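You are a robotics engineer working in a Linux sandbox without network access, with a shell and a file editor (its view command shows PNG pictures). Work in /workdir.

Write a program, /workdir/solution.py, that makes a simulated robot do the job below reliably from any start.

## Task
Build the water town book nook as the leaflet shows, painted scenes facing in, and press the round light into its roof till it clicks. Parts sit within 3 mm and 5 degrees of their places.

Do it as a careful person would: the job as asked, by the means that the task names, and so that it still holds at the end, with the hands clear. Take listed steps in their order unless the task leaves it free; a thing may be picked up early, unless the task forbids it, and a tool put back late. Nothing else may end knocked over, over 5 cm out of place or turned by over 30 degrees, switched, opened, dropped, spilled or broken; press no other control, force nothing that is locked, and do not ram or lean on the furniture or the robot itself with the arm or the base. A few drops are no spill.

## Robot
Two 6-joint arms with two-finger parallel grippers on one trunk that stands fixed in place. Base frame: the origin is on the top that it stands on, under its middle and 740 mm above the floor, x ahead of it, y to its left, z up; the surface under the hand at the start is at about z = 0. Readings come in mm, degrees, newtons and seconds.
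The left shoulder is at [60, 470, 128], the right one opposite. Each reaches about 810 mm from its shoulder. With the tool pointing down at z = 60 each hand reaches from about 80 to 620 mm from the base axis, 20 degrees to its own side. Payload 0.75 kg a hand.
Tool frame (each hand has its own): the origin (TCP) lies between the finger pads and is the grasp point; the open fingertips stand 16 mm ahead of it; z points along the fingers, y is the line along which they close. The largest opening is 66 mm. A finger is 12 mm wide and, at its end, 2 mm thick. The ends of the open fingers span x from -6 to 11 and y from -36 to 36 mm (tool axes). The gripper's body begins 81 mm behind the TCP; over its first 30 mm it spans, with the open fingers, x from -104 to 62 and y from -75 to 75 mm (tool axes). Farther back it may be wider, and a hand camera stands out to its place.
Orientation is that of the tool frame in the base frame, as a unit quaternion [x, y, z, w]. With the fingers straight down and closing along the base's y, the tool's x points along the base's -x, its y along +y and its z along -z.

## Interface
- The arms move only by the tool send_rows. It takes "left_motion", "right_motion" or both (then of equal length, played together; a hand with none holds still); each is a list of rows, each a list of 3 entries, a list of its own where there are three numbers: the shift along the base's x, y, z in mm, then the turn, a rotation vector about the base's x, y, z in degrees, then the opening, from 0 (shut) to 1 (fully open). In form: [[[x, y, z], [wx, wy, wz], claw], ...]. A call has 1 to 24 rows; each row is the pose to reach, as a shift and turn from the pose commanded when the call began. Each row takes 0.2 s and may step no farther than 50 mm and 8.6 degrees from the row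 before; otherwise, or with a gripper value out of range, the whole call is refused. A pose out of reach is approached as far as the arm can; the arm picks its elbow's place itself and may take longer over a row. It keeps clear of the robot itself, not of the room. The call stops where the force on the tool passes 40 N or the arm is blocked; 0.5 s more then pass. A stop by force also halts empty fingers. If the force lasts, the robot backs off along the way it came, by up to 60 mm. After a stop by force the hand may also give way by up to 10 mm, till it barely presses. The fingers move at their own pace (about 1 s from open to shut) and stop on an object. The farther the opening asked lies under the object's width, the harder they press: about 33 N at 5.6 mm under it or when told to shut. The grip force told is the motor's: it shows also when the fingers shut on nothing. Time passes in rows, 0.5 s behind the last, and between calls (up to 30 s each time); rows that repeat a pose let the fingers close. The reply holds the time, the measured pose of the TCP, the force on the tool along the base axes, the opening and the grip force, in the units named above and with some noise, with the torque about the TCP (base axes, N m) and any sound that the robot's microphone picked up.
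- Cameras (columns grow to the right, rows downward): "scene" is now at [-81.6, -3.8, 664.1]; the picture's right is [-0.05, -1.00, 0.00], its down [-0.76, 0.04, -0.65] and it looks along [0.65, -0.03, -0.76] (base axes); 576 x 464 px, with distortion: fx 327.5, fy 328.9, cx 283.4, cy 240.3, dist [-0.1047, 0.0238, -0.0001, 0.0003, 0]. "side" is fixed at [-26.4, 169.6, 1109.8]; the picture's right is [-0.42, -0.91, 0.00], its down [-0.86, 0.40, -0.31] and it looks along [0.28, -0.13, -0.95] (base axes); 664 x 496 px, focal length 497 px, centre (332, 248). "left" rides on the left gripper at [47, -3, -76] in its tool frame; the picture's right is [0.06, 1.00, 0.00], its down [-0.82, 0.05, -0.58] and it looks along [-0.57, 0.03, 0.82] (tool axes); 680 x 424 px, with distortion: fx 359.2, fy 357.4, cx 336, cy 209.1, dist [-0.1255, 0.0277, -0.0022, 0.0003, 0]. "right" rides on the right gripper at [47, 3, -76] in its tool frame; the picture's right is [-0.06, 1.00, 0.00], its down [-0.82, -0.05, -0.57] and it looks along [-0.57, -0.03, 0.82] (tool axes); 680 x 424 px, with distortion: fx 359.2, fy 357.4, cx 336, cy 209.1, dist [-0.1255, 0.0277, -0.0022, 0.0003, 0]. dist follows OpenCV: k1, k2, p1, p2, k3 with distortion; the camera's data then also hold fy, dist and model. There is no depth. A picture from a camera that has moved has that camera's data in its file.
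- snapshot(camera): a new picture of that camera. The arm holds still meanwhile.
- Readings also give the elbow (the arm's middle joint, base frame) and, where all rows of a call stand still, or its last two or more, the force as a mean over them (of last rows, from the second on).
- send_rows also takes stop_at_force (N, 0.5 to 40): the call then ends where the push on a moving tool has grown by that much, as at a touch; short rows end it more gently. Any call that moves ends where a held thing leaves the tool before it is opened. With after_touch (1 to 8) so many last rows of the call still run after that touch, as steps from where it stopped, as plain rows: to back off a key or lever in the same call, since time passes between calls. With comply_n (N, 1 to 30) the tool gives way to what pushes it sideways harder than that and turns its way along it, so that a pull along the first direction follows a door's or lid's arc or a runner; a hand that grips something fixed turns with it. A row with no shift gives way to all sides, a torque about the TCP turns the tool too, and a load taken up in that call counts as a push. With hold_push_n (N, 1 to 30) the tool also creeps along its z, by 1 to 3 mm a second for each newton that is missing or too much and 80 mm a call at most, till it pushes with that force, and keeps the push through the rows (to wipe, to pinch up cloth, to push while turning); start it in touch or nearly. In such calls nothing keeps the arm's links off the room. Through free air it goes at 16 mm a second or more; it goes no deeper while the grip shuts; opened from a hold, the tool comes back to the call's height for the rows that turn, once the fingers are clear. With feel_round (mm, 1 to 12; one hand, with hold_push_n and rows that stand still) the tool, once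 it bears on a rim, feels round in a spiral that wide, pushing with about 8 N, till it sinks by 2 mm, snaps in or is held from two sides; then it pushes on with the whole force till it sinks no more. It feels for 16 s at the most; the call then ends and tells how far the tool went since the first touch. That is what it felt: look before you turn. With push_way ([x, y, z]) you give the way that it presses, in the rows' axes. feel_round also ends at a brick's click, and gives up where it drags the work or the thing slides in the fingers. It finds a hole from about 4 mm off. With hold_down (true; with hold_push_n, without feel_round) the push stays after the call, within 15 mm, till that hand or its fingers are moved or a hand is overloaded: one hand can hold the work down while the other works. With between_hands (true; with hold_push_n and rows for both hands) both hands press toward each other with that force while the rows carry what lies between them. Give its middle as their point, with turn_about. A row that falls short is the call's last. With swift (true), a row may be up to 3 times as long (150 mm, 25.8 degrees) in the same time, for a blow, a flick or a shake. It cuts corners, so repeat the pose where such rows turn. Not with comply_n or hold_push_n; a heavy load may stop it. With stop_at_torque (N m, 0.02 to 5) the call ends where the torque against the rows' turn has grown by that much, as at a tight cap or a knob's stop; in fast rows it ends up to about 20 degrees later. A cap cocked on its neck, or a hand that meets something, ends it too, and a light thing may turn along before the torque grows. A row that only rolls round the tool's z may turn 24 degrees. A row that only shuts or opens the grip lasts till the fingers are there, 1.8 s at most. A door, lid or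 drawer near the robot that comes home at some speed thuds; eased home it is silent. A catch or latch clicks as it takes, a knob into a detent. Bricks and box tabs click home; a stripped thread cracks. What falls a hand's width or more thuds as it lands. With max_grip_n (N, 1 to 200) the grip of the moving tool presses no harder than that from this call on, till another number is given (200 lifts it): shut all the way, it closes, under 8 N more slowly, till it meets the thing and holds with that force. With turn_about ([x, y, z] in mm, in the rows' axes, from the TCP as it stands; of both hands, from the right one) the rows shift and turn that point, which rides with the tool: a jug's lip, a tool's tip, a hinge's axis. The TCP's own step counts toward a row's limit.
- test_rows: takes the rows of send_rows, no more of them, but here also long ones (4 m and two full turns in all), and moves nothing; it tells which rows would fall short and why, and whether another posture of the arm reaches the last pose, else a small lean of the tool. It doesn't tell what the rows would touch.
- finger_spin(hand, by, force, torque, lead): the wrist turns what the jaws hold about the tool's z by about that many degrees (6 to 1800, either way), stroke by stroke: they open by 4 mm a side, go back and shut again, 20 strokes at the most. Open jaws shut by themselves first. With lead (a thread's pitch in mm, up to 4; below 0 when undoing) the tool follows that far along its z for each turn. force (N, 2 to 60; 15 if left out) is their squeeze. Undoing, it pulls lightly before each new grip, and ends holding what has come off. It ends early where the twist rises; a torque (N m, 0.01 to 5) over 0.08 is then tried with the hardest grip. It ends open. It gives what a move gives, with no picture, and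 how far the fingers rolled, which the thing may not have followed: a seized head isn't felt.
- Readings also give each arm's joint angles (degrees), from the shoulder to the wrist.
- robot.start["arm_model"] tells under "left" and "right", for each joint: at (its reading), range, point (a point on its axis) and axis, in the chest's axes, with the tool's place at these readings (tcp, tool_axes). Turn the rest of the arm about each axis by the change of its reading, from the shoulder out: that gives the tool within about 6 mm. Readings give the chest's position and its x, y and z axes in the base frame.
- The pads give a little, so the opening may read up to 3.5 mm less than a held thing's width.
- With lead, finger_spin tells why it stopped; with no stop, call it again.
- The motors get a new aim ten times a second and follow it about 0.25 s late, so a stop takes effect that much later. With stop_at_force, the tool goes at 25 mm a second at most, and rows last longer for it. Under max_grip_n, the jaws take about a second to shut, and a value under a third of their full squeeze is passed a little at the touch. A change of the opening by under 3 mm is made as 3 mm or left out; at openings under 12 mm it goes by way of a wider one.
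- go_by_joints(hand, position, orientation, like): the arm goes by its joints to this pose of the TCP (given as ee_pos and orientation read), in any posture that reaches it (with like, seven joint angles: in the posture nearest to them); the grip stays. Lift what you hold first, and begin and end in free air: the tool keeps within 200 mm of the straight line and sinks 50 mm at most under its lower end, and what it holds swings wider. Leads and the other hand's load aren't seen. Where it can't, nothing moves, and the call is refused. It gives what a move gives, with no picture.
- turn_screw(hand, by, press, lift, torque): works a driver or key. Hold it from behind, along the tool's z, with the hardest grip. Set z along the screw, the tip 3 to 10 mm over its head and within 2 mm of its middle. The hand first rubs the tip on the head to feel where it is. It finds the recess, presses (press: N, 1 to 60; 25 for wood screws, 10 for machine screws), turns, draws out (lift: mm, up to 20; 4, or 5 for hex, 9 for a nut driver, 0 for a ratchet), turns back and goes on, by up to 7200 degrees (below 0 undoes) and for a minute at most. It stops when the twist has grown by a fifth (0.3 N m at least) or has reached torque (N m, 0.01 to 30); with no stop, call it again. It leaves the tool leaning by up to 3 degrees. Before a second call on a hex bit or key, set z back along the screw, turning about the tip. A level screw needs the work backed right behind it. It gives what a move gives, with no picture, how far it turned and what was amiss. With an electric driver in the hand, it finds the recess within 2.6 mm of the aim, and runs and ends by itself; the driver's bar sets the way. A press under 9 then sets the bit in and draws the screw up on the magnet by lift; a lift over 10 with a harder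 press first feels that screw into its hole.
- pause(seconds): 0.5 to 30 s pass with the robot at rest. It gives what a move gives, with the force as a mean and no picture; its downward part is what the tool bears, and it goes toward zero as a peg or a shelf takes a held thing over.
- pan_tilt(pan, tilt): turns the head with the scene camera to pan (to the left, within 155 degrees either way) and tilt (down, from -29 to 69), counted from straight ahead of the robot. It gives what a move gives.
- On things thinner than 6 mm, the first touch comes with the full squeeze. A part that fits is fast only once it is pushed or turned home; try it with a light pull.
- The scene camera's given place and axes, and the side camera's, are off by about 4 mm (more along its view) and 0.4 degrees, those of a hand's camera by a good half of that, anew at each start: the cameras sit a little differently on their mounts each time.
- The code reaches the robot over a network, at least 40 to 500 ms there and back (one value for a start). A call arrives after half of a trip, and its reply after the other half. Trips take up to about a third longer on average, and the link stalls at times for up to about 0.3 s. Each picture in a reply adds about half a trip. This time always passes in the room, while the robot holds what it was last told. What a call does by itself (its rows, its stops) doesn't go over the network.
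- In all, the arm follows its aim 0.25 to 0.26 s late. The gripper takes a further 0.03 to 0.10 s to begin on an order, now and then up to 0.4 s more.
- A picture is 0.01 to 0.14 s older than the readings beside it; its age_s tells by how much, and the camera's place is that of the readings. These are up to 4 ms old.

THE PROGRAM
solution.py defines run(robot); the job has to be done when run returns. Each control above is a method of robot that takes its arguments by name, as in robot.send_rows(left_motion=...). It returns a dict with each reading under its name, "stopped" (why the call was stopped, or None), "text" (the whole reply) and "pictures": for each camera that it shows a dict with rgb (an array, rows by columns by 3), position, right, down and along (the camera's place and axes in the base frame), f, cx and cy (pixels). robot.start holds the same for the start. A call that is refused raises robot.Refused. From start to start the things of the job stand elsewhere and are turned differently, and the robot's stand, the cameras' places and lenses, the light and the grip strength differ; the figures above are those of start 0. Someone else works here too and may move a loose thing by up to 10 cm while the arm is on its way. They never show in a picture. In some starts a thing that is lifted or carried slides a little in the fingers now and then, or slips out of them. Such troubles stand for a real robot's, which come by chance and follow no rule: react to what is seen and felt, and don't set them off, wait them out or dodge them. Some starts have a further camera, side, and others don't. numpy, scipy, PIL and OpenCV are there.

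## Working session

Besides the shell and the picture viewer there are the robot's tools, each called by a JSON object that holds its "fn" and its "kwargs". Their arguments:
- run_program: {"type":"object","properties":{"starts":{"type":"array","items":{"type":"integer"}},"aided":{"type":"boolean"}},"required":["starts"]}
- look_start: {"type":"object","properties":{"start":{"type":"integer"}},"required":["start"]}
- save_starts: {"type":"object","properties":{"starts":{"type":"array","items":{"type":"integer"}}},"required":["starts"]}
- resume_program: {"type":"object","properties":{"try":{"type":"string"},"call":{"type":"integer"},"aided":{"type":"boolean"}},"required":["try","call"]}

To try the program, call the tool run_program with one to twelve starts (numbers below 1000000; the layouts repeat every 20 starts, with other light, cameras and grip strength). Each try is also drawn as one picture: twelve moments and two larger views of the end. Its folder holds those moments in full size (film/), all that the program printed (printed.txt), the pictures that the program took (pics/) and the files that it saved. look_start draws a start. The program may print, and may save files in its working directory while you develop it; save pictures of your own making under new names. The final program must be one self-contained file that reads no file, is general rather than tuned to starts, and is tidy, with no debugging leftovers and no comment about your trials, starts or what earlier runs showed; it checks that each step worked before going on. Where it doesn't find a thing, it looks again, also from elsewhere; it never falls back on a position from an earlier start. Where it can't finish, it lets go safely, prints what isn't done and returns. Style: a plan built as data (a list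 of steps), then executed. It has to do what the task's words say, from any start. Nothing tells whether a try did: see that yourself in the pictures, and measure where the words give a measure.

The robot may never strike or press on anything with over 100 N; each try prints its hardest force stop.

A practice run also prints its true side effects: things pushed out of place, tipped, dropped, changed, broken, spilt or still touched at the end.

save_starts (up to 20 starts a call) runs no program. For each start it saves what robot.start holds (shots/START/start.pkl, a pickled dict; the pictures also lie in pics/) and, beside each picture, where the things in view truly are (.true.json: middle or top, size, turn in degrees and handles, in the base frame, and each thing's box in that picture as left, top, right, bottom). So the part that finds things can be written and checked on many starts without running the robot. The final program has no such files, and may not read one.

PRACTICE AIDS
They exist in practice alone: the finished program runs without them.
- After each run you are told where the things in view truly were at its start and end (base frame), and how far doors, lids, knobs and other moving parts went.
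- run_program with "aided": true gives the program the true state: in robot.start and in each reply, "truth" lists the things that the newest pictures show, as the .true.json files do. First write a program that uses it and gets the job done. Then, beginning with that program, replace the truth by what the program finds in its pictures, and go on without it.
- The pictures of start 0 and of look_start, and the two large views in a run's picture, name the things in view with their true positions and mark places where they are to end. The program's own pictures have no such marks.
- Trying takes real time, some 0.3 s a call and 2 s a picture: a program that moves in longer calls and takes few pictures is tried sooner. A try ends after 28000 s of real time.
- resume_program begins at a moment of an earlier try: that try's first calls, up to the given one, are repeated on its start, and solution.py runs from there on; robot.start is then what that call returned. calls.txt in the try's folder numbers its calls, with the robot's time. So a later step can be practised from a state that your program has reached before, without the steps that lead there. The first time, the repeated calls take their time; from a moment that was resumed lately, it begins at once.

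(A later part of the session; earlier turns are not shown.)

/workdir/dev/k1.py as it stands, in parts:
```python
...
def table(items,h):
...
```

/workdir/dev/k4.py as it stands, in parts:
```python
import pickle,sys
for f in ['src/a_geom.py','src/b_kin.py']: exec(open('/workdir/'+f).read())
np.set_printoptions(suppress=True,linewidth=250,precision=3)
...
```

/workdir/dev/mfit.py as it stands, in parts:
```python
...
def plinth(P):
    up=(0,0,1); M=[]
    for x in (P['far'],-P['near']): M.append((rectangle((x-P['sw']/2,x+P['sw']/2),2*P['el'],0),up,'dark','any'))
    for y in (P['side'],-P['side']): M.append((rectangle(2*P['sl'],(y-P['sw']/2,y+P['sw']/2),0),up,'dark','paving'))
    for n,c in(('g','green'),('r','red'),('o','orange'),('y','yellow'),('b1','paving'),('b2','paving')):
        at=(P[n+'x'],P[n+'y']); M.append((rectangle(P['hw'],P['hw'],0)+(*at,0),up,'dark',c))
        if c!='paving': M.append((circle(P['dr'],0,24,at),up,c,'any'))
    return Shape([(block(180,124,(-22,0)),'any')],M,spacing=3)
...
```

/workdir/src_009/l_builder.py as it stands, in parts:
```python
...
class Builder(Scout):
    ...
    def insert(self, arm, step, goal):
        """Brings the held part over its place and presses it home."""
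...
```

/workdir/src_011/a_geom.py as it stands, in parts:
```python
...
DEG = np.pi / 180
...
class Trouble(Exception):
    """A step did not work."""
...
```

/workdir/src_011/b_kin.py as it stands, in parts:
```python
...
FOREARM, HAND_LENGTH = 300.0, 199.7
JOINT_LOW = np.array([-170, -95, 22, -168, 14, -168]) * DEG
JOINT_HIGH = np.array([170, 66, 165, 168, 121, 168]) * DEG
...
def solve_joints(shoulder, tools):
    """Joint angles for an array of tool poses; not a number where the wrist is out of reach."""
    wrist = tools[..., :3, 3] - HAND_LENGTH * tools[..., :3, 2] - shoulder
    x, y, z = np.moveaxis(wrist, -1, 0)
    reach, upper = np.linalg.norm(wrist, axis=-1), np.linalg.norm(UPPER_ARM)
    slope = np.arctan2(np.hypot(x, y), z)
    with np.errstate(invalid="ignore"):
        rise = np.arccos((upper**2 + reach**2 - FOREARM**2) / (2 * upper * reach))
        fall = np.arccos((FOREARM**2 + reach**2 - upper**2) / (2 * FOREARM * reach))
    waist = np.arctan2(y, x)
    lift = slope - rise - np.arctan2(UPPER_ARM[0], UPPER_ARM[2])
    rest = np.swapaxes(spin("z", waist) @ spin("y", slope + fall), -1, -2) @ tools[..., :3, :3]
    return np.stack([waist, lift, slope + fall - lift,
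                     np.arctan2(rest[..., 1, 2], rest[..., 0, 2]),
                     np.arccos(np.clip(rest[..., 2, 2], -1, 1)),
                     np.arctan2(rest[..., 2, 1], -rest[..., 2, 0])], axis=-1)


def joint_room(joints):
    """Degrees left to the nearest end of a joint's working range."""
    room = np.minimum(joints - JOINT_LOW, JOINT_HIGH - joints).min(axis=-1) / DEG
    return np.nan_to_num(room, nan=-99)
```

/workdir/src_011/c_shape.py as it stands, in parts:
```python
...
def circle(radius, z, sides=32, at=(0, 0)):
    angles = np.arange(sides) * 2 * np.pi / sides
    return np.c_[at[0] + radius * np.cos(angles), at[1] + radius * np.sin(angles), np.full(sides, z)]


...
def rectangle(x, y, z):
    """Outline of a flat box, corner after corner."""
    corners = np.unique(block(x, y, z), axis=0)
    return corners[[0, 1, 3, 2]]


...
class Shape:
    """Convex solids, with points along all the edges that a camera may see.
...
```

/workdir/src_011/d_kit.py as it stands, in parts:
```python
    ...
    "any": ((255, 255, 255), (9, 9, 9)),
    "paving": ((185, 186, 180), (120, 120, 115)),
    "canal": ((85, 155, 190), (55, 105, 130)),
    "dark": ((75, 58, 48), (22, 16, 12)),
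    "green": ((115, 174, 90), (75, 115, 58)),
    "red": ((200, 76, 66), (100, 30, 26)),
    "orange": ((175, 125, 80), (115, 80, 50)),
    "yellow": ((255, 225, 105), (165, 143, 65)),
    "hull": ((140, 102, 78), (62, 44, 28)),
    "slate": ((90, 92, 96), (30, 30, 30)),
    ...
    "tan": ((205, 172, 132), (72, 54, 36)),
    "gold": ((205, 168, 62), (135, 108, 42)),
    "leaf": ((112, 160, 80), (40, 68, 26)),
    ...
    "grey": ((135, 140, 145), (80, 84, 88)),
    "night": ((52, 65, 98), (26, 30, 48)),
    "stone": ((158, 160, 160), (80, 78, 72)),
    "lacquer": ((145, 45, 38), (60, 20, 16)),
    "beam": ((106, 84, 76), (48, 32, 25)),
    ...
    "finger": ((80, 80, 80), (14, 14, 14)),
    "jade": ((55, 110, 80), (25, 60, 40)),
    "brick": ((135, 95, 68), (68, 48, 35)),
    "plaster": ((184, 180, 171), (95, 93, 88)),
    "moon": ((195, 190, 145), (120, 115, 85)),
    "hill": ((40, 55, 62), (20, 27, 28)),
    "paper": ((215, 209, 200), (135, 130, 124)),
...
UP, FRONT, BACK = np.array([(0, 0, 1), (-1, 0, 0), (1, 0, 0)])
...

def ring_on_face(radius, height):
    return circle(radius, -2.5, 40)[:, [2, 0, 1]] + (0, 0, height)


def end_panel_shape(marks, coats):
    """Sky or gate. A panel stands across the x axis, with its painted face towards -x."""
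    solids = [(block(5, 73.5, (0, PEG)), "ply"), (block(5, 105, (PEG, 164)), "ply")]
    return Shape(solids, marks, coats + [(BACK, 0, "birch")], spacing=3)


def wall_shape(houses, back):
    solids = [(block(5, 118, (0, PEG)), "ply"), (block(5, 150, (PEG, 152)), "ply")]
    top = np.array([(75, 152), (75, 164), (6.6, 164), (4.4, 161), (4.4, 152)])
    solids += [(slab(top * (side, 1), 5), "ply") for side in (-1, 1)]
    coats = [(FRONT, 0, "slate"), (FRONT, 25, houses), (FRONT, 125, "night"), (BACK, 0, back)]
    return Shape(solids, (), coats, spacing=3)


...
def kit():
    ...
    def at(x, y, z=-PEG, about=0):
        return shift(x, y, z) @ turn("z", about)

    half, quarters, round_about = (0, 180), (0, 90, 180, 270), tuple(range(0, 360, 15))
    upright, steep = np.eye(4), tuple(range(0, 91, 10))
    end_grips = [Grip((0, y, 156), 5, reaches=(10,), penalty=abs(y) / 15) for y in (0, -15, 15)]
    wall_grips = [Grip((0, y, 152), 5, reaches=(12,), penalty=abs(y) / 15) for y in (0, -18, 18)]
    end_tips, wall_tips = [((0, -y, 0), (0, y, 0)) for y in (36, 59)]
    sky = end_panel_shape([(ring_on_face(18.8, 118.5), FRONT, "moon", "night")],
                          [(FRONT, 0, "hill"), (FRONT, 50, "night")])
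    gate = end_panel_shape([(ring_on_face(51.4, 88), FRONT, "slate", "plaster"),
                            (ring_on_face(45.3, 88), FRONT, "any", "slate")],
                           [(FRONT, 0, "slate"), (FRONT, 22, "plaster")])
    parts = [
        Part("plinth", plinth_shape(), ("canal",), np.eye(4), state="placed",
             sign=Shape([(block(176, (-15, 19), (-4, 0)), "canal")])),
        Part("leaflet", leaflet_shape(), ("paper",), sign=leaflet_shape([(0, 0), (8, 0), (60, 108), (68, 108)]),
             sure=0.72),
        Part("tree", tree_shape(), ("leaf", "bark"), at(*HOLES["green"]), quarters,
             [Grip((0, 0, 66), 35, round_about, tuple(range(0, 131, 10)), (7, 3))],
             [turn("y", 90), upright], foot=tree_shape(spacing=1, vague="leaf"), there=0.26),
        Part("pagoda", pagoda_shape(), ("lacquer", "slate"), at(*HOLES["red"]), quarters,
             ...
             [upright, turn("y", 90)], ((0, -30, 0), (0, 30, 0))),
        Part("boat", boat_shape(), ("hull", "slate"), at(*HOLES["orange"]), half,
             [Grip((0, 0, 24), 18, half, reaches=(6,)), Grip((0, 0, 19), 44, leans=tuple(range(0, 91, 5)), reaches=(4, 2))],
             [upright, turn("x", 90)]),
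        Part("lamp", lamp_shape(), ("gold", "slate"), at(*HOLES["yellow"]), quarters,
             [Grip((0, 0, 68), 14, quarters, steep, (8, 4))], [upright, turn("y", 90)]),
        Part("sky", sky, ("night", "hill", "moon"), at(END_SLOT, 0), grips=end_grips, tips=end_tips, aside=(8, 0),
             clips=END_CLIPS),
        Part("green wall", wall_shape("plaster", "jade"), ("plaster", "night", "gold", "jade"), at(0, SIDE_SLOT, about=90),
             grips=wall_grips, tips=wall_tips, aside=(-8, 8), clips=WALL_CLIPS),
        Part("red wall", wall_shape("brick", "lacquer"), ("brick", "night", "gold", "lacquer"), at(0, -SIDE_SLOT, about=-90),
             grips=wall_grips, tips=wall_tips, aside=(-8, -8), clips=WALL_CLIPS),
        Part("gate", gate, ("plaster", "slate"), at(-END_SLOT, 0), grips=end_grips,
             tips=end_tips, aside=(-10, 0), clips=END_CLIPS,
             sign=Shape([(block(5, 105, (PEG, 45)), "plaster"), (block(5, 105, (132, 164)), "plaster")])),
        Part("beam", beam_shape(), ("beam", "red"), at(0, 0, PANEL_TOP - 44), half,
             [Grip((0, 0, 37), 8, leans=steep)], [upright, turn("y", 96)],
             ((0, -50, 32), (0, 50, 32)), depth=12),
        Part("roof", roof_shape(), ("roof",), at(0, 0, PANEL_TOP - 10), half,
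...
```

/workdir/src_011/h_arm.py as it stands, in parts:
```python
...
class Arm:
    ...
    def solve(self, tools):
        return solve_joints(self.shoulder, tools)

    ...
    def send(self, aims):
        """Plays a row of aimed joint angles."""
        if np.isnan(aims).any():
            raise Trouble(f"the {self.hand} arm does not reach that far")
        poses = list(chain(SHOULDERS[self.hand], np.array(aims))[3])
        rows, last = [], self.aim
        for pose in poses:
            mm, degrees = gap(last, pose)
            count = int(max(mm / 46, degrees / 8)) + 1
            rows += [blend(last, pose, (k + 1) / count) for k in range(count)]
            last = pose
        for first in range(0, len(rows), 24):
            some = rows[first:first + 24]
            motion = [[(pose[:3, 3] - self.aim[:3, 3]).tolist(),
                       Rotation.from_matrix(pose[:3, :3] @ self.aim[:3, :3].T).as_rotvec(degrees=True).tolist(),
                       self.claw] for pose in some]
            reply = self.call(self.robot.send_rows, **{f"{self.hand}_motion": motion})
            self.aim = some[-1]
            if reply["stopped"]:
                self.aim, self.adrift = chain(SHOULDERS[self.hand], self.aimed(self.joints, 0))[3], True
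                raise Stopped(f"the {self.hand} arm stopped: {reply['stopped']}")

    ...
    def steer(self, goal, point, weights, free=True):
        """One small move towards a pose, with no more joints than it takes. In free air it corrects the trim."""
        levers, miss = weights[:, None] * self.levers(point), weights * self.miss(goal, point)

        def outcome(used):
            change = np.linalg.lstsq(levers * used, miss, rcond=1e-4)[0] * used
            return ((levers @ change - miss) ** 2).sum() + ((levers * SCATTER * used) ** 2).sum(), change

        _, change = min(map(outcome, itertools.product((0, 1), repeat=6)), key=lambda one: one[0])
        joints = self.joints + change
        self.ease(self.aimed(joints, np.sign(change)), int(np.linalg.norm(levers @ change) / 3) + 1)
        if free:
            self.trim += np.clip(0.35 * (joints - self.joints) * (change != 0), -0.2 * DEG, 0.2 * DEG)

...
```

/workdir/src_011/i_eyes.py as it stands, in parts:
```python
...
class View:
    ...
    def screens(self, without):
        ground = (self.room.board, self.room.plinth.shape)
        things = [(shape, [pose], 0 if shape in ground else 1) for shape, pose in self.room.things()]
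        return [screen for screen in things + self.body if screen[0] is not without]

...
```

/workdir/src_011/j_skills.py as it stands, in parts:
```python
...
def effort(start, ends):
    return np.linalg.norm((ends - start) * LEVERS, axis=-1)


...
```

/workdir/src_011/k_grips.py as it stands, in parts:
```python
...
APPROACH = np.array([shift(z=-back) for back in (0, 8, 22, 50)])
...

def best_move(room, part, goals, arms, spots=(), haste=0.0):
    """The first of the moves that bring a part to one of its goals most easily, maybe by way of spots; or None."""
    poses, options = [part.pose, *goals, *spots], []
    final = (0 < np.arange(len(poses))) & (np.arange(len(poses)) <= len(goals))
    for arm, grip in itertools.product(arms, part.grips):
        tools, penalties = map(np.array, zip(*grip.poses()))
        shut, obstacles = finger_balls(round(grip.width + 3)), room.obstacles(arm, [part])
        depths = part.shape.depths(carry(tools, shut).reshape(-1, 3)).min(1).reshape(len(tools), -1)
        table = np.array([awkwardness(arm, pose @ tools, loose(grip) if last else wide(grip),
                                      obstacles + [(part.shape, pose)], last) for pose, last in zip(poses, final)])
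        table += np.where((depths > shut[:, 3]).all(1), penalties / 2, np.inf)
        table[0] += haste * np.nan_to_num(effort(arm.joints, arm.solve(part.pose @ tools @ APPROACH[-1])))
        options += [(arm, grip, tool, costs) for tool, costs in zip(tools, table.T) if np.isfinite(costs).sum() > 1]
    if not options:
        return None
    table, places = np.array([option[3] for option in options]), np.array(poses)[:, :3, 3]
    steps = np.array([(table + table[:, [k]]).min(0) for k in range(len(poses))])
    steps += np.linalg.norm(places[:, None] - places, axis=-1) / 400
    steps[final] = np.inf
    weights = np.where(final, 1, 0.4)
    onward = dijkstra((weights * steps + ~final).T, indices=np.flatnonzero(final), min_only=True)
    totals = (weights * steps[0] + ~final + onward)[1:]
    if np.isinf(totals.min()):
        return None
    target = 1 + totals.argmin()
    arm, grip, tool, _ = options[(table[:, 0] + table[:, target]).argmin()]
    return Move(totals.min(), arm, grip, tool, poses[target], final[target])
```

```bash
cd /workdir && cat > dev/ed.py <<'E'
def ed(f,*pairs):
    p='/workdir/'+f; s=open(p).read()
    for a,b in zip(pairs[::2],pairs[1::2]):
        if isinstance(a,tuple): i=s.index(a[0]); j=s.index(a[1],i) if a[1] else len(s); s=s[:i]+b+s[j:]
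        else: assert s.count(a)==1,(f,a,s.count(a)); s=s.replace(a,b)
    open(p,'w').write(s)
E
python - <<'E'
import sys; sys.path.insert(0,'dev'); from ed import ed
ed('src/b_kin.py',
 ('    with np.errstate','    waist ='),'''    rise = np.arccos(np.clip((upper**2 + reach**2 - FOREARM**2) / (2 * upper * reach), -1, 1))
    fall = np.arccos(np.clip((FOREARM**2 + reach**2 - upper**2) / (2 * FOREARM * reach), -1, 1))
''',
 'not a number where the wrist is out of reach','the elbow is beyond its range where the wrist is out of reach',
 ('    room = np.minimum(joints - JOINT_LOW',None),'    return np.minimum(joints - JOINT_LOW, JOINT_HIGH - joints).min(axis=-1) / DEG\n')
ed('src/h_arm.py',
 ('        if np.isnan(aims).any():','        poses = list'),'',
 '        joints = self.joints + change\n','''        joints = self.joints + change
        if joint_room(joints) < -6 or np.abs(change).max() > 30 * DEG:
            raise Trouble(f"the {self.hand} arm does not reach that far")
''')
ed('src/k_grips.py','haste * np.nan_to_num(effort(arm.joints, arm.solve(part.pose @ tools @ APPROACH[-1])))','XX',
 '        table[0] += XX\n','', ', spots=(), haste=0.0',', spots=()')
ed('src/d_kit.py',
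 '(120, 120, 115)),\n    "canal"','(95, 96, 92)),\n    "canal"',
 '(75, 115, 58)','(45, 68, 35)','(135, 95, 68), (68, 48, 35)','(135, 95, 68), (48, 33, 23)','(52, 65, 98), (26, 30, 48)','(52, 65, 98), (19, 22, 34)',
 '(40, 55, 62), (20, 27, 28)','(40, 55, 62), (16, 21, 22)','(140, 102, 78), (62, 44, 28)','(140, 102, 78), (52, 39, 29)',
 '(205, 168, 62), (135, 108, 42)','(205, 168, 68), (85, 68, 28)','(55, 110, 80), (25, 60, 40)','(62, 105, 82), (30, 58, 44)',
 '(145, 45, 38), (60, 20, 16)','(145, 52, 45), (58, 21, 17)','(200, 76, 66), (100, 30, 26)','(200, 76, 66), (92, 27, 23)',
 ('def ring_on_face','def end_panel_shape'),'''def oval_on_face(width, height, z):
    return circle(0.5, -2.5, 40)[:, [2, 0, 1]] * (1, width, height) + (0, 0, z)


def box_on_face(width, height, z, y=0):
    return rectangle(0, width, height) + (-2.5, y, z)


''',
 'def wall_shape(houses, back):\n','def wall_shape(houses, back, windows):\n',
 '    return Shape(solids, (), coats, spacing=3)\n','''    marks = [(box_on_face(21.5, 20.8, z, y), FRONT, "gold", "any")
             for y, z in zip(windows, (96.7, 116.7, 103.4, 45.8, 45.8, 45.8))]
    return Shape(solids, marks, coats, spacing=3)
''',
 'ring_on_face(18.8, 118.5)','oval_on_face(37.4, 39, 118.5)',
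 ('    gate = end_panel_shape([','    parts = ['),'''    gate = end_panel_shape([(oval_on_face(101.8, 114, 83.3), FRONT, "slate", "plaster"),
                            (oval_on_face(90, 102.6, 83.3), FRONT, "any", "slate"),
                            (box_on_face(42, 13, 145.8), FRONT, "dark", "plaster")],
                           [(FRONT, 0, "slate"), (FRONT, 23, "plaster")])
    green = wall_shape("plaster", "jade", (-49, -2.7, 53.8, -48.8, 0.7, 43.2))
    red = wall_shape("brick", "lacquer", (-53.3, 1.2, 41.3, -52, 1.3, 42))
''',
 'wall_shape("plaster", "jade"), (','green, (','wall_shape("brick", "lacquer"), (','red, (')
ed('src/i_eyes.py',
 ('        ground = (self.room.board, self.room.plinth.shape)','        return [screen for'),'''        swells = {part.shape: 2.2 if part.clips else 1 for part in self.room.parts.values() if part is not self.room.plinth}
        things = [(shape, [pose], swells.get(shape, 0)) for shape, pose in self.room.things()]
''')
E
export OMP_NUM_THREADS=1 OPENBLAS_NUM_THREADS=1; python dev/refit.py 011
```

```text
011_start1 86 green wall S [0.75 0.82] [-2.1  1.1 -0.9 -0.1] 
011_start2 62 gate F [0.93 0.41] [-0.4  0.1  0.4 -0.7] 
011_start6 20 pagoda F [0.64 0.86] [-0.5  2.9 -1.7  0.2] 
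011_start6 21 pagoda T [0.51 0.83] [-0.8  3.  -2.2  0.1] 
011_start6 22 pagoda S [0.6 0.8] [-0.6  1.2 -2.8  0.3] 
011_start8 20 pagoda F [0.65 0.83] [ 0.9 -0.5  2.9 -0.4] 
011_start8 23 pagoda C [0.05 0.7 ] [ -5.7  31.2  26.6 -13.1] NOT SHOWN
011_start8 45 sky T [0.45 0.58] [-2.4  3.6 -0.8 -0.3] 
011_start8 46 sky T [0.36 0.73] [-0.4  1.9  0.5 -0.2] 
011_start8 47 sky S [0.43 0.72] [ 1.   7.1 -0.3 -0.6] 
011_start8 48 sky T [0.3 0.7] [-0.4  7.  -1.1  0. ] NOT SHOWN
tree        24 match [0.65 0.81] min [0.48 0.73] rms [0.51 0.55 0.68 2.74]
pagoda      24 match [0.67 0.82] min [0.05 0.7 ] rms [1.25 6.46 5.6  2.72]
bridge      24 match [0.77 0.76] min [0.67 0.61] rms [0.52 0.49 0.35 0.18]
boat        24 match [0.58 0.77] min [0.49 0.62] rms [0.56 0.4  0.95 0.35]
lamp        24 match [0.69 0.8 ] min [0.61 0.57] rms [0.36 0.48 0.38 0.43]
sky         36 match [0.77 0.77] min [0.3 0.5] rms [0.69 1.87 0.65 0.21]
green wall  26 match [0.74 0.81] min [0.58 0.49] rms [0.8  0.57 0.41 0.2 ]
red wall    26 match [0.8  0.74] min [0.74 0.5 ] rms [0.56 0.47 0.4  0.15]
gate        23 match [0.79 0.69] min [0.67 0.41] rms [0.5  0.52 0.47 0.34]
plinth      11 match [0.88 0.86] min [0.8  0.83] rms [0. 0. 0. 0.]
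beam        21 match [0.68 0.77] min [0.62 0.62] rms [0.58 0.53 0.37 0.2 ]
roof        24 match [0.91 0.79] min [0.89 0.45] rms [0.66 0.44 0.5  0.16]
light       25 match [0.91 0.92] min [0.76 0.88] rms [0.45 0.43 0.48 0.  ]
```

```bash
cd /workdir && ls && wc -l src/*
```

```text
dev
pics
runs
shots
solution.py
src
src_009
src_011
start0
v
    92 src/a_geom.py
    47 src/b_kin.py
   125 src/c_shape.py
   296 src/d_kit.py
   252 src/e_vision.py
    56 src/f_body.py
   125 src/g_room.py
   296 src/h_arm.py
   204 src/i_eyes.py
   158 src/j_skills.py
    92 src/k_grips.py
   171 src/l_fitting.py
   239 src/m_builder.py
    37 src/n_plan.py
  2190 total
```

```bash
cd /workdir && cat src/m_builder.py src/n_plan.py
```

```text
# ------------------------------------------------------------------ taking, placing and mending

REACHING = np.array([1, 1, 1, 30, 30, 30])  # how much each way of missing counts when the hand reaches for a thing


class Builder(Scout):
    """Takes the parts and puts them in their places."""

    def __init__(self, robot):
        super().__init__(robot)
        self.move = self.origin = None

    def is_in(self, part, pose):
        return part.is_in(pose, part.goal_near(self.plinth, pose))

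    # Looking

    def locate(self, part, views, mm=5, degrees=5):
        """Finds a part near where it was, as the hand whose views these are will meet it."""
        middle = apply(part.pose, part.shape.middle)
        unknown = Unknown(shift(*middle), (mm, mm, 2.5), degrees)
        links = [unknown, shift(*-middle) @ part.pose]
        sights = [view.sight(part.shape, links) for view in views]
        fit(sights, [unknown], (24, 12, 5, 3) if mm > 2 else (8, 4, 3))
        if match_of(sights) < part.there:
            part.state = "lost"
            raise Trouble(f"the {part.name} is not where it was")
        pose = links_of(links)[0]
        part.pose = pose @ turn("z", heading(inv(pose) @ part.pose)) if part.foot else pose

    def find_again(self, part):
        """Looks for a part where it last was, and then all over the table."""
        views = []
        if part.pose is not None:
            if self.is_in(part, part.pose):
                part.pose = part.goal_near(self.plinth, part.pose)
            else:
                part.pose = self.room.put_down(part.shape, part.pose)
            around = apply(part.pose, part.shape.middle)
            arm = self.nearest_arm(around)
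            for _ in range(3):
                with contextlib.suppress(Trouble):
                    views.append(self.look_over(arm, around, views))
            match, pose, _ = self.eyes.measure(part, part.pose, views, 3, 3)
            part.pose, part.state = (pose, "loose") if match > part.sure + 0.07 else (None, "lost")
        self.find([part], views + [self.eyes.take("scene")])
        if part.pose is None:
            raise Trouble(f"the {part.name} is not to be found")

    def read_roll(self, part):
        """Looks at the peg of a round part, to see how that is turned."""
        foot, views = part.pose[:3, 3], []
        arm = self.nearest_arm(foot)
        for _ in range(2):
            postures = viewpoints(arm, foot, (140, 230), (25, 80), arm.margin() + 3, 6000)
            eyes = (arm.tool(postures) @ arm.calibration.mount())[:, :3, 3]
            costs = unit(eyes - foot) @ part.pose[:3, 2] + np.linalg.norm(eyes - foot, axis=1) / 150
            costs += [3 * (1 - self.in_sight(eye, foot + circle(7, 0, 4), [part]).mean()) for eye in eyes]
            self.go_to_one(arm, postures, costs + novelty_costs(eyes, views) / 2)
            views.append(self.eyes.take(arm.hand))
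        self.locate(part, views[:1])
        self.locate(part, views, 2, 2)
        part.pose = self.eyes.roll(part, part.pose, views, 90)

    def judge(self, study, part):
        """Notes a part as placed if a study shows it to sit well, else as loose."""
        pose, goal = study.pose(part), study.goal(part)
        part.state = "placed" if part.sits(pose, goal) else "loose"
        part.pose = goal if part.state == "placed" and part.clips else pose

    def check(self, part, seats):
        """Looks, from where both hands are, whether a part sits in its place."""
        self.move.arm.wait()
        views = [self.eyes.take(arm.hand) for arm in self.arms]
        study = Study(self.room, views, {part: [part.pose, Unknown(np.eye(4), (1.5, 1.5, 4), 2)]}, seats)
        study.fit((14, 6, 3, 3))
        if not study.shows(part):
            part.state = "lost"
            raise Trouble(f"the {part.name} is not to be seen in its place")
        self.judge(study, part)

    def inspect(self, panels):
        """Looks from both sides whether the placed panels still stand upright."""
        target, views = apply(self.plinth.pose, (0, 0, PANEL_TOP - 30)), []
        for arm in self.arms:
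            self.park(arm.other)
            views.append(self.look_over(arm, target, distances=(190, 300)))
        study = Study(self.room, views, {}, [part for part in self.room.parts.values()
                                             if part.clips and self.is_in(part, part.pose)])
        study.fit((16, 8, 4, 3))
        for panel in panels:
            self.judge(study, panel)

    # Handling

    def plan_move(self, part):
        for arm in self.arms:
            self.park(arm)
        goals = part.goals(self.plinth)
        move = best_move(self.room, part, goals, self.arms)
        for count, dear in ((50, 6), (150, 14)):
            if (move is None or move.cost > dear) and not part.clips and not self.is_in(part, part.pose):
                move = best_move(self.room, part, goals, self.arms, free_spots(self.room, part, count))
        if move is None:
            raise Trouble(f"no hand can take the {part.name} where it lies")
        return move

    def take(self, part):
        """Takes a part, and lifts it unless it stands in its holes already."""
        inside = self.is_in(part, part.pose)
        if part.foot and not inside:
            self.read_roll(part)
        move, planned = self.plan_move(part), part.pose
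        arm = move.arm
        arm.claw = wide(move.grip) / FULL_OPENING
        arm.travel(arm.solve(planned @ move.tool @ APPROACH[-1]))
        views = [self.eyes.take(arm.hand)]
        self.locate(part, views)
        if not np.all(np.less(gap(planned @ move.tool, part.pose @ move.tool), (14, 10))):
            raise Trouble(f"the {part.name} lies otherwise than it seemed")
        arm.glide(part.pose @ move.tool @ APPROACH[2])
        arm.wait()
        self.locate(part, views + [self.eyes.take(arm.hand)], 2, 2)
        arm.settle(part.pose @ move.tool @ APPROACH[1], np.zeros(3), REACHING, 1.5, 2)
        arm.settle(part.pose @ move.tool, np.zeros(3), REACHING, 1.1, 3)
        arm.open_to(0)
        arm.stay()
        if not move.grip.fills(arm.opening):
            arm.open_to(wide(move.grip))
            part.state = "lost"
            raise Trouble(f"the fingers have missed the {part.name}")
        arm.load, arm.hold, part.state = part, inv(arm.pose) @ part.pose, "held"
        self.move, self.origin = move, part.pose
        if not inside:
            arm.glide(shift(z=LIFT) @ arm.pose, 6)

    def let_go(self, opening):
        arm, part = self.move.arm, self.move.arm.load
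        part.pose, part.state, arm.load = arm.pose @ arm.hold, "loose", None
        arm.open_to(opening)
        arm.glide(arm.pose @ APPROACH[-1], 7)

    def lay_down(self, target):
        """Leaves the held part on a free spot."""
        arm, weights = self.move.arm, np.array([0.3, 0.3, 1, 50, 50, 20])
        self.park(arm.other)
        arm.travel(arm.solve(shift(z=28) @ target @ inv(arm.hold)))
        arm.settle(shift(z=7) @ target @ inv(arm.hold), np.zeros(3), weights, 1.2, 3)
        arm.settle(shift(z=1) @ target @ inv(arm.hold), np.zeros(3), weights, 1.2, 1, free=False)
        for newtons in (3, 0):
            arm.bear(apply(arm.pose @ arm.hold, arm.load.shape.middle), newtons)
        self.let_go(wide(self.move.grip))

    def press(self, part):
        """Presses on the rim of a round part with both fingertips, harder and harder till it clicks."""
        arm, lean = self.move.arm, frame((self.move.target @ self.move.tool)[:3, :3])
        tip = np.array([PAD_MIDDLE - 5 * np.clip(6 * lean[2, 0], -1, 1), 0, FINGER_TIP])

        def tool(height):
            return shift(*apply(part.pose, part.top).mean(0) + height * UP) @ lean @ shift(*-tip)

        arm.claw = (self.move.grip.width - 15) / FULL_OPENING
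        arm.travel(arm.solve(tool(30)))
        self.locate(part, [self.eyes.take(arm.hand)], 2, 2)
        for height, tries in ((8, 2), (3, 4), (-1, 1)):
            arm.settle(tool(height), tip, REACHING, 1, tries, free=height > 0)
        for newtons in (6, 11, 16, 21, 26, 32):
            if not self.room.clicked:
                arm.bear(apply(arm.pose, tip), newtons)
        arm.bear(apply(arm.pose, tip), 0)
        arm.glide(shift(z=35) @ arm.pose, 7)

    # One step of the plan

    def recover(self):
        """Brings the arms clear of things after a mishap, and notes a part that has left the fingers."""
        for arm in self.arms:
            part = arm.load
            with contextlib.suppress(Trouble):
                if part:
                    arm.stay()
                if part and (self.is_in(part, arm.pose @ arm.hold) or not self.move.grip.fills(arm.opening)):
                    self.let_go(loose(self.move.grip))
                    part.state = "lost"
                if arm.clearance(arm.joints[None], self.room.obstacles(arm), 15)[0] < 12:
                    arm.glide(shift(z=LIFT) @ arm.pose if arm.load else arm.pose @ APPROACH[-1], 7)
            if arm.adrift:
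                with contextlib.suppress(Trouble):
                    arm.restart()

    def advance(self, step):
        """Takes a part on from the state that it is in."""
        part, seats = self.room.parts[step.part], [self.room.parts[name] for name in step.onto]
        panels = [seat for seat in seats if seat.clips]
        if part.state == "lost":
            self.find_again(part)
        if part.state == "held" and panels:
            self.lay_down(self.origin)
        if part.state == "loose" and panels and not self.is_in(part, part.pose):
            self.inspect(panels)
            for panel in panels:
                self.do(Step(panel.name), 2)
        if part.state == "loose":
            self.take(part)
        if part.state == "held" and not self.move.final:
            self.lay_down(self.move.target)
        if part.state == "held":
            Fitting(self, self.move.arm, seats, self.move.target).run()
            self.let_go(loose(self.move.grip))
            self.check(part, seats)
        if step.clicks and not self.room.clicked and self.is_in(part, part.pose):
            self.press(part)
            self.check(part, seats)

    def do(self, step, tries=7):
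        """Tells whether a step is done, after as many tries as it takes."""
        part = self.room.parts[step.part]
        self.room.clicked = False
        for _ in range(tries):
            if part.state == "placed" and (self.room.clicked or not step.clicks):
                return True
            try:
                self.advance(step)
            except Trouble as trouble:
                print(f"{step.part}: {trouble}")
                self.recover()
        return part.state in ("placed", "loose") and self.is_in(part, part.pose) and self.room.clicked >= step.clicks

    def finish(self):
        """Puts back what a hand still holds, and takes both hands away."""
        self.recover()
        if any(arm.load for arm in self.arms):
            with contextlib.suppress(Trouble):
                self.lay_down(self.origin)
        for arm in self.arms:
            with contextlib.suppress(Trouble):
                self.park(arm)


# ------------------------------------------------------------------ the plan

@dataclass
class Step:
    part: str
    onto: tuple = ()  # what it rests on, if not the plinth
    clicks: bool = False  # whether it has to be pressed till it clicks


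PLAN = [
    Step("tree"),
    Step("pagoda"),
    Step("bridge"),
    Step("boat"),
    Step("lamp"),
    Step("sky"),
    Step("green wall"),
    Step("red wall"),
    Step("gate"),
    Step("beam", onto=("green wall", "red wall")),
    Step("roof", onto=("sky", "green wall", "red wall", "gate")),
    Step("light", onto=("roof",), clicks=True),
]


def run(robot):
    builder, to_do = Builder(robot), list(PLAN)
    try:
        builder.survey()
        while to_do and builder.do(to_do[0]):
            to_do.pop(0)
    except Trouble as trouble:
        print(trouble)
    builder.finish()
    print("Not done: " + ", ".join(step.part for step in to_do) if to_do else "The book nook is built.")
```

```bash
cd /workdir && cat src/l_fitting.py src/k_grips.py
```

```text
# ------------------------------------------------------------------ putting a held part into its place

class Study:
    """Some parts and the plinth, fitted together to some views. Each part lies at the end of a row of poses."""

    def __init__(self, room, views, links, seats):
        self.plinth, self.seats = room.plinth, seats
        self.links = {**links, room.plinth: [room.plinth.pose]}
        self.links.update({seat: [Unknown(seat.pose, *seat.play)] for seat in seats})
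        unknowns = [link for row in self.links.values() for link in row if isinstance(link, Unknown)]
        self.unknowns = list(dict.fromkeys(unknowns + [view.camera for view in views]))
        self.sights = [sight for view in views for sight in self.sights_in(view)]

    def sights_in(self, view):
        return [view.sight(part.shape, links, part.foot) for part, links in self.links.items()]

    def pose(self, part):
        return links_of(self.links[part])[0]

    def fit(self, reaches=(9, 4, 3)):
        fit(self.sights, self.unknowns, reaches)

    def match(self, parts):
        shapes = [part.foot or part.shape for part in parts]
        return match_of([sight for sight in self.sights if sight.shape in shapes])

    def shows(self, part):
        """Whether a part and what it goes onto were found."""
        return self.match([part]) > 0.33 and self.match([self.plinth] + self.seats) > 0.4

    def doubts(self, part, views):
        """How far a part's tips would be in doubt, with each of these views added."""
        points = part.tips if len(part.tips) > 1 else circle(12, 0, 2)
        tips = np.repeat(apply(self.pose(part), points), 3, axis=0)
        ways = np.tile(np.diag([1, 1, 0.5]), (len(points), 1))
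        slopes = slopes_of(self.links[part], tips, ways, self.unknowns)
        for seat in self.seats:
            slopes -= slopes_of(self.links[seat], tips, ways, self.unknowns) / len(self.seats)
        known, doubts = firmness_of(self.unknowns) + sum(sight.firmness(self.unknowns) for sight in self.sights), []
        for view in views:
            firmness = (block_diag(known, firmness_of([view.camera]))
                        + sum(sight.firmness(self.unknowns + [view.camera]) for sight in self.sights_in(view)))
            doubts.append(np.trace(slopes @ np.linalg.inv(firmness)[:-6, :-6] @ slopes.T) / len(points))
        return np.sqrt(doubts)

    def goal(self, part):
        """Where a part belongs, shifted as far as the tops of its seats are off their places."""
        def middle(poses):
            tops = np.vstack([apply(pose, seat.top) for seat, pose in zip(self.seats, poses)])
            return (tops.min(0) + tops.max(0)) / 2

        goal = part.goal_near(self.plinth, self.pose(part))
        if not self.seats or part in self.seats:
            return goal
        off = (middle([inv(self.plinth.pose) @ self.pose(seat) for seat in self.seats])
               - middle([seat.place for seat in self.seats]))
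        return shift(*self.plinth.pose[:3, :3] @ off) @ goal


class Fitting:
    """One hand puts what it holds into its place, while the other hand's camera watches.

    Heights are those of the part's tips over the mouths of their holes.
    """
    TWISTS = ((0, 4), (-4, 8), (-8, 0))  # tried on a part whose turn is hard to see

    def __init__(self, scout, arm, seats, goal):
        self.scout, self.eyes, self.arm, self.seats, self.goal = scout, scout.eyes, arm, seats, goal
        self.part, self.helper, self.earlier = arm.load, arm.other, []
        self.weights = np.r_[1, 1, 0.4, np.full(3, max(20, 0.5 * self.part.shape.radius))]

    @property
    def pose(self):
        return self.arm.pose @ self.arm.hold

    @property
    def height(self):
        return self.part.misses(self.pose, self.goal)[:, 2].max() - self.part.depth

    def tool(self, height, aside=0.0, twist=0.0):
        offset = aside * self.scout.plinth.pose[:3, :2] @ self.part.aside + (self.part.depth + height) * UP
        return shift(*offset) @ self.goal @ turn("z", twist) @ inv(self.arm.hold)

    def settle(self, height, aside=0.0, twist=0.0, within=0.8, tries=4):
        tip = apply(self.arm.hold, self.part.tip)
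        self.arm.settle(self.tool(height, aside, twist), tip, self.weights, within, tries, free=height > 0)

    def bear(self, newtons):
        self.arm.bear(apply(self.pose, self.part.tip), newtons)

    def study(self, views, give=1.0):
        """The first of the views is the holding hand's own."""
        slip = Unknown(np.eye(4), give * np.array([2, 1, 2]), give * np.array([2, 4, 2]))
        roll = [Unknown(np.eye(4), 0.01, (0.01, 0.01, 8))] * bool(self.part.foot)
        return Study(self.scout.room, views, {self.part: views[0].tool + [slip, self.arm.hold] + roll}, self.seats)

    def post_helper(self, known=()):
        """Brings the helper's camera to where it adds most to the views that are known."""
        arm, helper, part, tool = self.arm, self.helper, self.part, self.tool(-self.part.depth)
        later = [thing for pose in (tool, tool @ APPROACH[-1]) for thing in arm.body(arm.solve(pose))]
        target = apply(self.goal, part.tip) + (part.depth + part.shape.radius / 5) * UP
        postures = viewpoints(helper, target, (110 + part.shape.radius / 2, 300), (10, 65), helper.margin() + 3, 8000,
                              self.scout.room.obstacles(helper) + later)[:70]
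        views = self.eyes.imagine(helper, postures)
        doubts = self.study(self.eyes.imagine(arm, arm.joints[None]) + list(known)).doubts(part, views)
        novelty = novelty_costs(np.reshape([view.camera.pose[:3, 3] for view in views], (-1, 3)), self.earlier)
        helper.claw = 1.0
        self.scout.go_to_one(helper, postures, 3 * np.log(doubts) + novelty / 4 + effort(helper.joints, postures) / 2000)

    def sight(self, twice=False, give=1.0):
        """Measures how the part stands and where it has to go: by one view of the helper, or by two."""
        self.arm.wait()
        views = [self.eyes.take(self.helper.hand)]
        if twice:
            self.earlier += views
            self.post_helper(views)
            views.append(self.eyes.take(self.helper.hand))
        study = self.study([self.eyes.take(self.arm.hand)] + views, give)
        study.fit((9, 4, 3) if give < 2 else (22, 10, 4, 3))
        if not study.shows(self.part):
            raise Trouble(f"the cameras do not make out the held {self.part.name}")
        pose = study.pose(self.part)
        if self.part.foot:
            was = heading(inv(pose) @ self.pose)
            pose = self.eyes.roll(self.part, pose @ turn("z", was), views, 8 if twice else 3)
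        self.arm.hold, self.goal = inv(self.arm.pose) @ pose, study.goal(self.part)

    def dive(self, twist):
        """Lowers the part with a light push. Lifts it again unless it goes in, and tells which."""
        self.settle(2, 0.06, twist)
        self.settle(-3, 0, twist, tries=1)
        self.bear(6)
        if -4.5 < self.height < -1.5:
            self.bear(8)
        if self.height < -4.5:
            self.settle(-self.part.depth, 0, twist, tries=2)
            self.bear(7)
            self.sight()
            if self.part.is_in(self.pose, self.goal):
                return True
        self.arm.glide(shift(z=6 - self.part.misses(self.pose, self.goal)[:, 2].min() + self.part.depth) @ self.arm.pose, 4)
        return False

    def enter(self):
        self.settle(8, 1, within=1.5)
        if any(self.part.aside):
            self.settle(5, 0.3, within=1.2)
        for twists in self.TWISTS:
            self.settle(4, 0.1, within=1.2)
            self.sight(twice=True)
            if any(self.dive(twist if self.part.foot else 0) for twist in twists):
                return
        raise Trouble(f"the {self.part.name} does not go in")

    def run(self):
        """Leaves the part home and upright, with no strain in the arm."""
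        if not self.part.is_in(self.pose, self.goal):
            self.arm.travel(self.arm.solve(self.tool(20, 1)))
        self.post_helper()
        self.sight(give=2.5)
        if not self.part.is_in(self.pose, self.goal):
            self.enter()
        for newtons in (8, 12, 16):
            if self.height > 2 - self.part.depth:
                self.bear(newtons)
        if self.part.clips:
            middle = apply(self.arm.hold, self.part.shape.middle + 25 * UP)
            self.arm.settle(self.tool(-self.part.depth), middle, np.array([1, 1, 0.2, 70, 70, 40]), 0.9, 3, free=False)
        self.bear(0)


# ------------------------------------------------------------------ choosing a grip

APPROACH = np.array([shift(z=-back) for back in (0, 8, 22, 50)])
LIFT = 32


def wide(grip):
    """The opening with which the hand comes to a grip."""
    return min(grip.width + 24, FULL_OPENING)


def loose(grip):
    """The opening with which the hand leaves a grip."""
    return max(grip.width + 6, 15)


def awkwardness(arm, tools, opening, obstacles, fine):
    """What speaks against the open hand going straight to or from each pose, and against lifting it there.

    For fine work the elbow should be well bent.
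    """
    costs, fingers = np.full(len(tools), np.inf), finger_balls(round(opening))
    index = np.flatnonzero((tools[:, 2, 2] < -0.15) & (np.abs(tools[:, 2, 1]) < 0.55))
    ways = np.concatenate([tools[index, None] @ APPROACH, shift(z=LIFT) @ tools[index, None]], axis=1)
    joints = arm.solve(ways)
    room = joint_room(joints).min(1)
    keep = (room > 1) & (np.ptp(joints, axis=1).max(1) < 60 * DEG)
    index, ways, joints, room = index[keep], ways[keep, :-1].reshape(-1, 4, 4), joints[keep, :-1], room[keep]
    by_fingers, by_palm = (np.maximum(clear.reshape(-1, len(APPROACH)).min(1), 1e-9) for clear in (
        clearance(obstacles, carry(ways, fingers), fingers[:, 3], 8),
        arm.clearance(joints.reshape(-1, 6), obstacles, 20, PALM_BALLS)))
    costs[index] = (2 / by_fingers + 6 / by_palm + (9 / room) ** 2 + fine * (32 * DEG / joints[:, 0, 2]) ** 4 * 2
                    + (np.arccos(np.clip(-tools[index, 2, 2], -1, 1)) / (50 * DEG)) ** 2)
    return np.where(costs < 12, costs, np.inf)


def free_spots(room, part, count=60):
    """Poses on clear and level ground in which a part can be left: lying as it does, or upright if it is squat."""
    rests = [frame(part.pose[:3, :3])] * bool(abs(part.pose[2, 2]) < 0.5) + [np.eye(4)] * bool(part.shape.half[2] < 30)
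    points, spots = cover(part.shape), []
    for (x, y, about), rest in zip(RNG.uniform((150, -330, -180), (520, 420, 180), (1500, 3)), itertools.cycle(rests)):
        pose = room.put_down(part.shape, shift(x, y) @ turn("z", about) @ rest @ shift(*-part.shape.middle))
        around = apply(pose, points)
        floor = room.floor(around[:, None] + circle(15, 0, 4))
        level = floor.min() == floor.max() < PLINTH_TOP
        if level and all(shape.distances(apply(inv(place), around + 12 * UP), 30).min()
                         > (10 if shape is room.board else 28) for shape, place in room.things([part])):
            spots.append(pose)
            if len(spots) == count:
                break
    return spots


@dataclass
class Move:
    """One way of carrying a part: to where it belongs, or to where it can be taken better."""
    cost: float
    arm: Arm
    grip: Grip
    tool: np.ndarray  # in the part's frame
    target: np.ndarray  # of the part
    final: bool


def best_move(room, part, goals, arms, spots=()):
    """The first of the moves that bring a part to one of its goals most easily, maybe by way of spots; or None."""
    poses, options = [part.pose, *goals, *spots], []
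    final = (0 < np.arange(len(poses))) & (np.arange(len(poses)) <= len(goals))
    for arm, grip in itertools.product(arms, part.grips):
        tools, penalties = map(np.array, zip(*grip.poses()))
        shut, obstacles = finger_balls(round(grip.width + 3)), room.obstacles(arm, [part])
        depths = part.shape.depths(carry(tools, shut).reshape(-1, 3)).min(1).reshape(len(tools), -1)
        table = np.array([awkwardness(arm, pose @ tools, loose(grip) if last else wide(grip),
                                      obstacles + [(part.shape, pose)], last) for pose, last in zip(poses, final)])
        table += np.where((depths > shut[:, 3]).all(1), penalties / 2, np.inf)
        options += [(arm, grip, tool, costs) for tool, costs in zip(tools, table.T) if np.isfinite(costs).sum() > 1]
    if not options:
        return None
    table, places = np.array([option[3] for option in options]), np.array(poses)[:, :3, 3]
    steps = np.array([(table + table[:, [k]]).min(0) for k in range(len(poses))])
    steps += np.linalg.norm(places[:, None] - places, axis=-1) / 400
    steps[final] = np.inf
    weights = np.where(final, 1, 0.4)
    onward = dijkstra((weights * steps + ~final).T, indices=np.flatnonzero(final), min_only=True)
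    totals = (weights * steps[0] + ~final + onward)[1:]
    if np.isinf(totals.min()):
        return None
    target = 1 + totals.argmin()
    arm, grip, tool, _ = options[(table[:, 0] + table[:, target]).argmin()]
    return Move(totals.min(), arm, grip, tool, poses[target], final[target])
```

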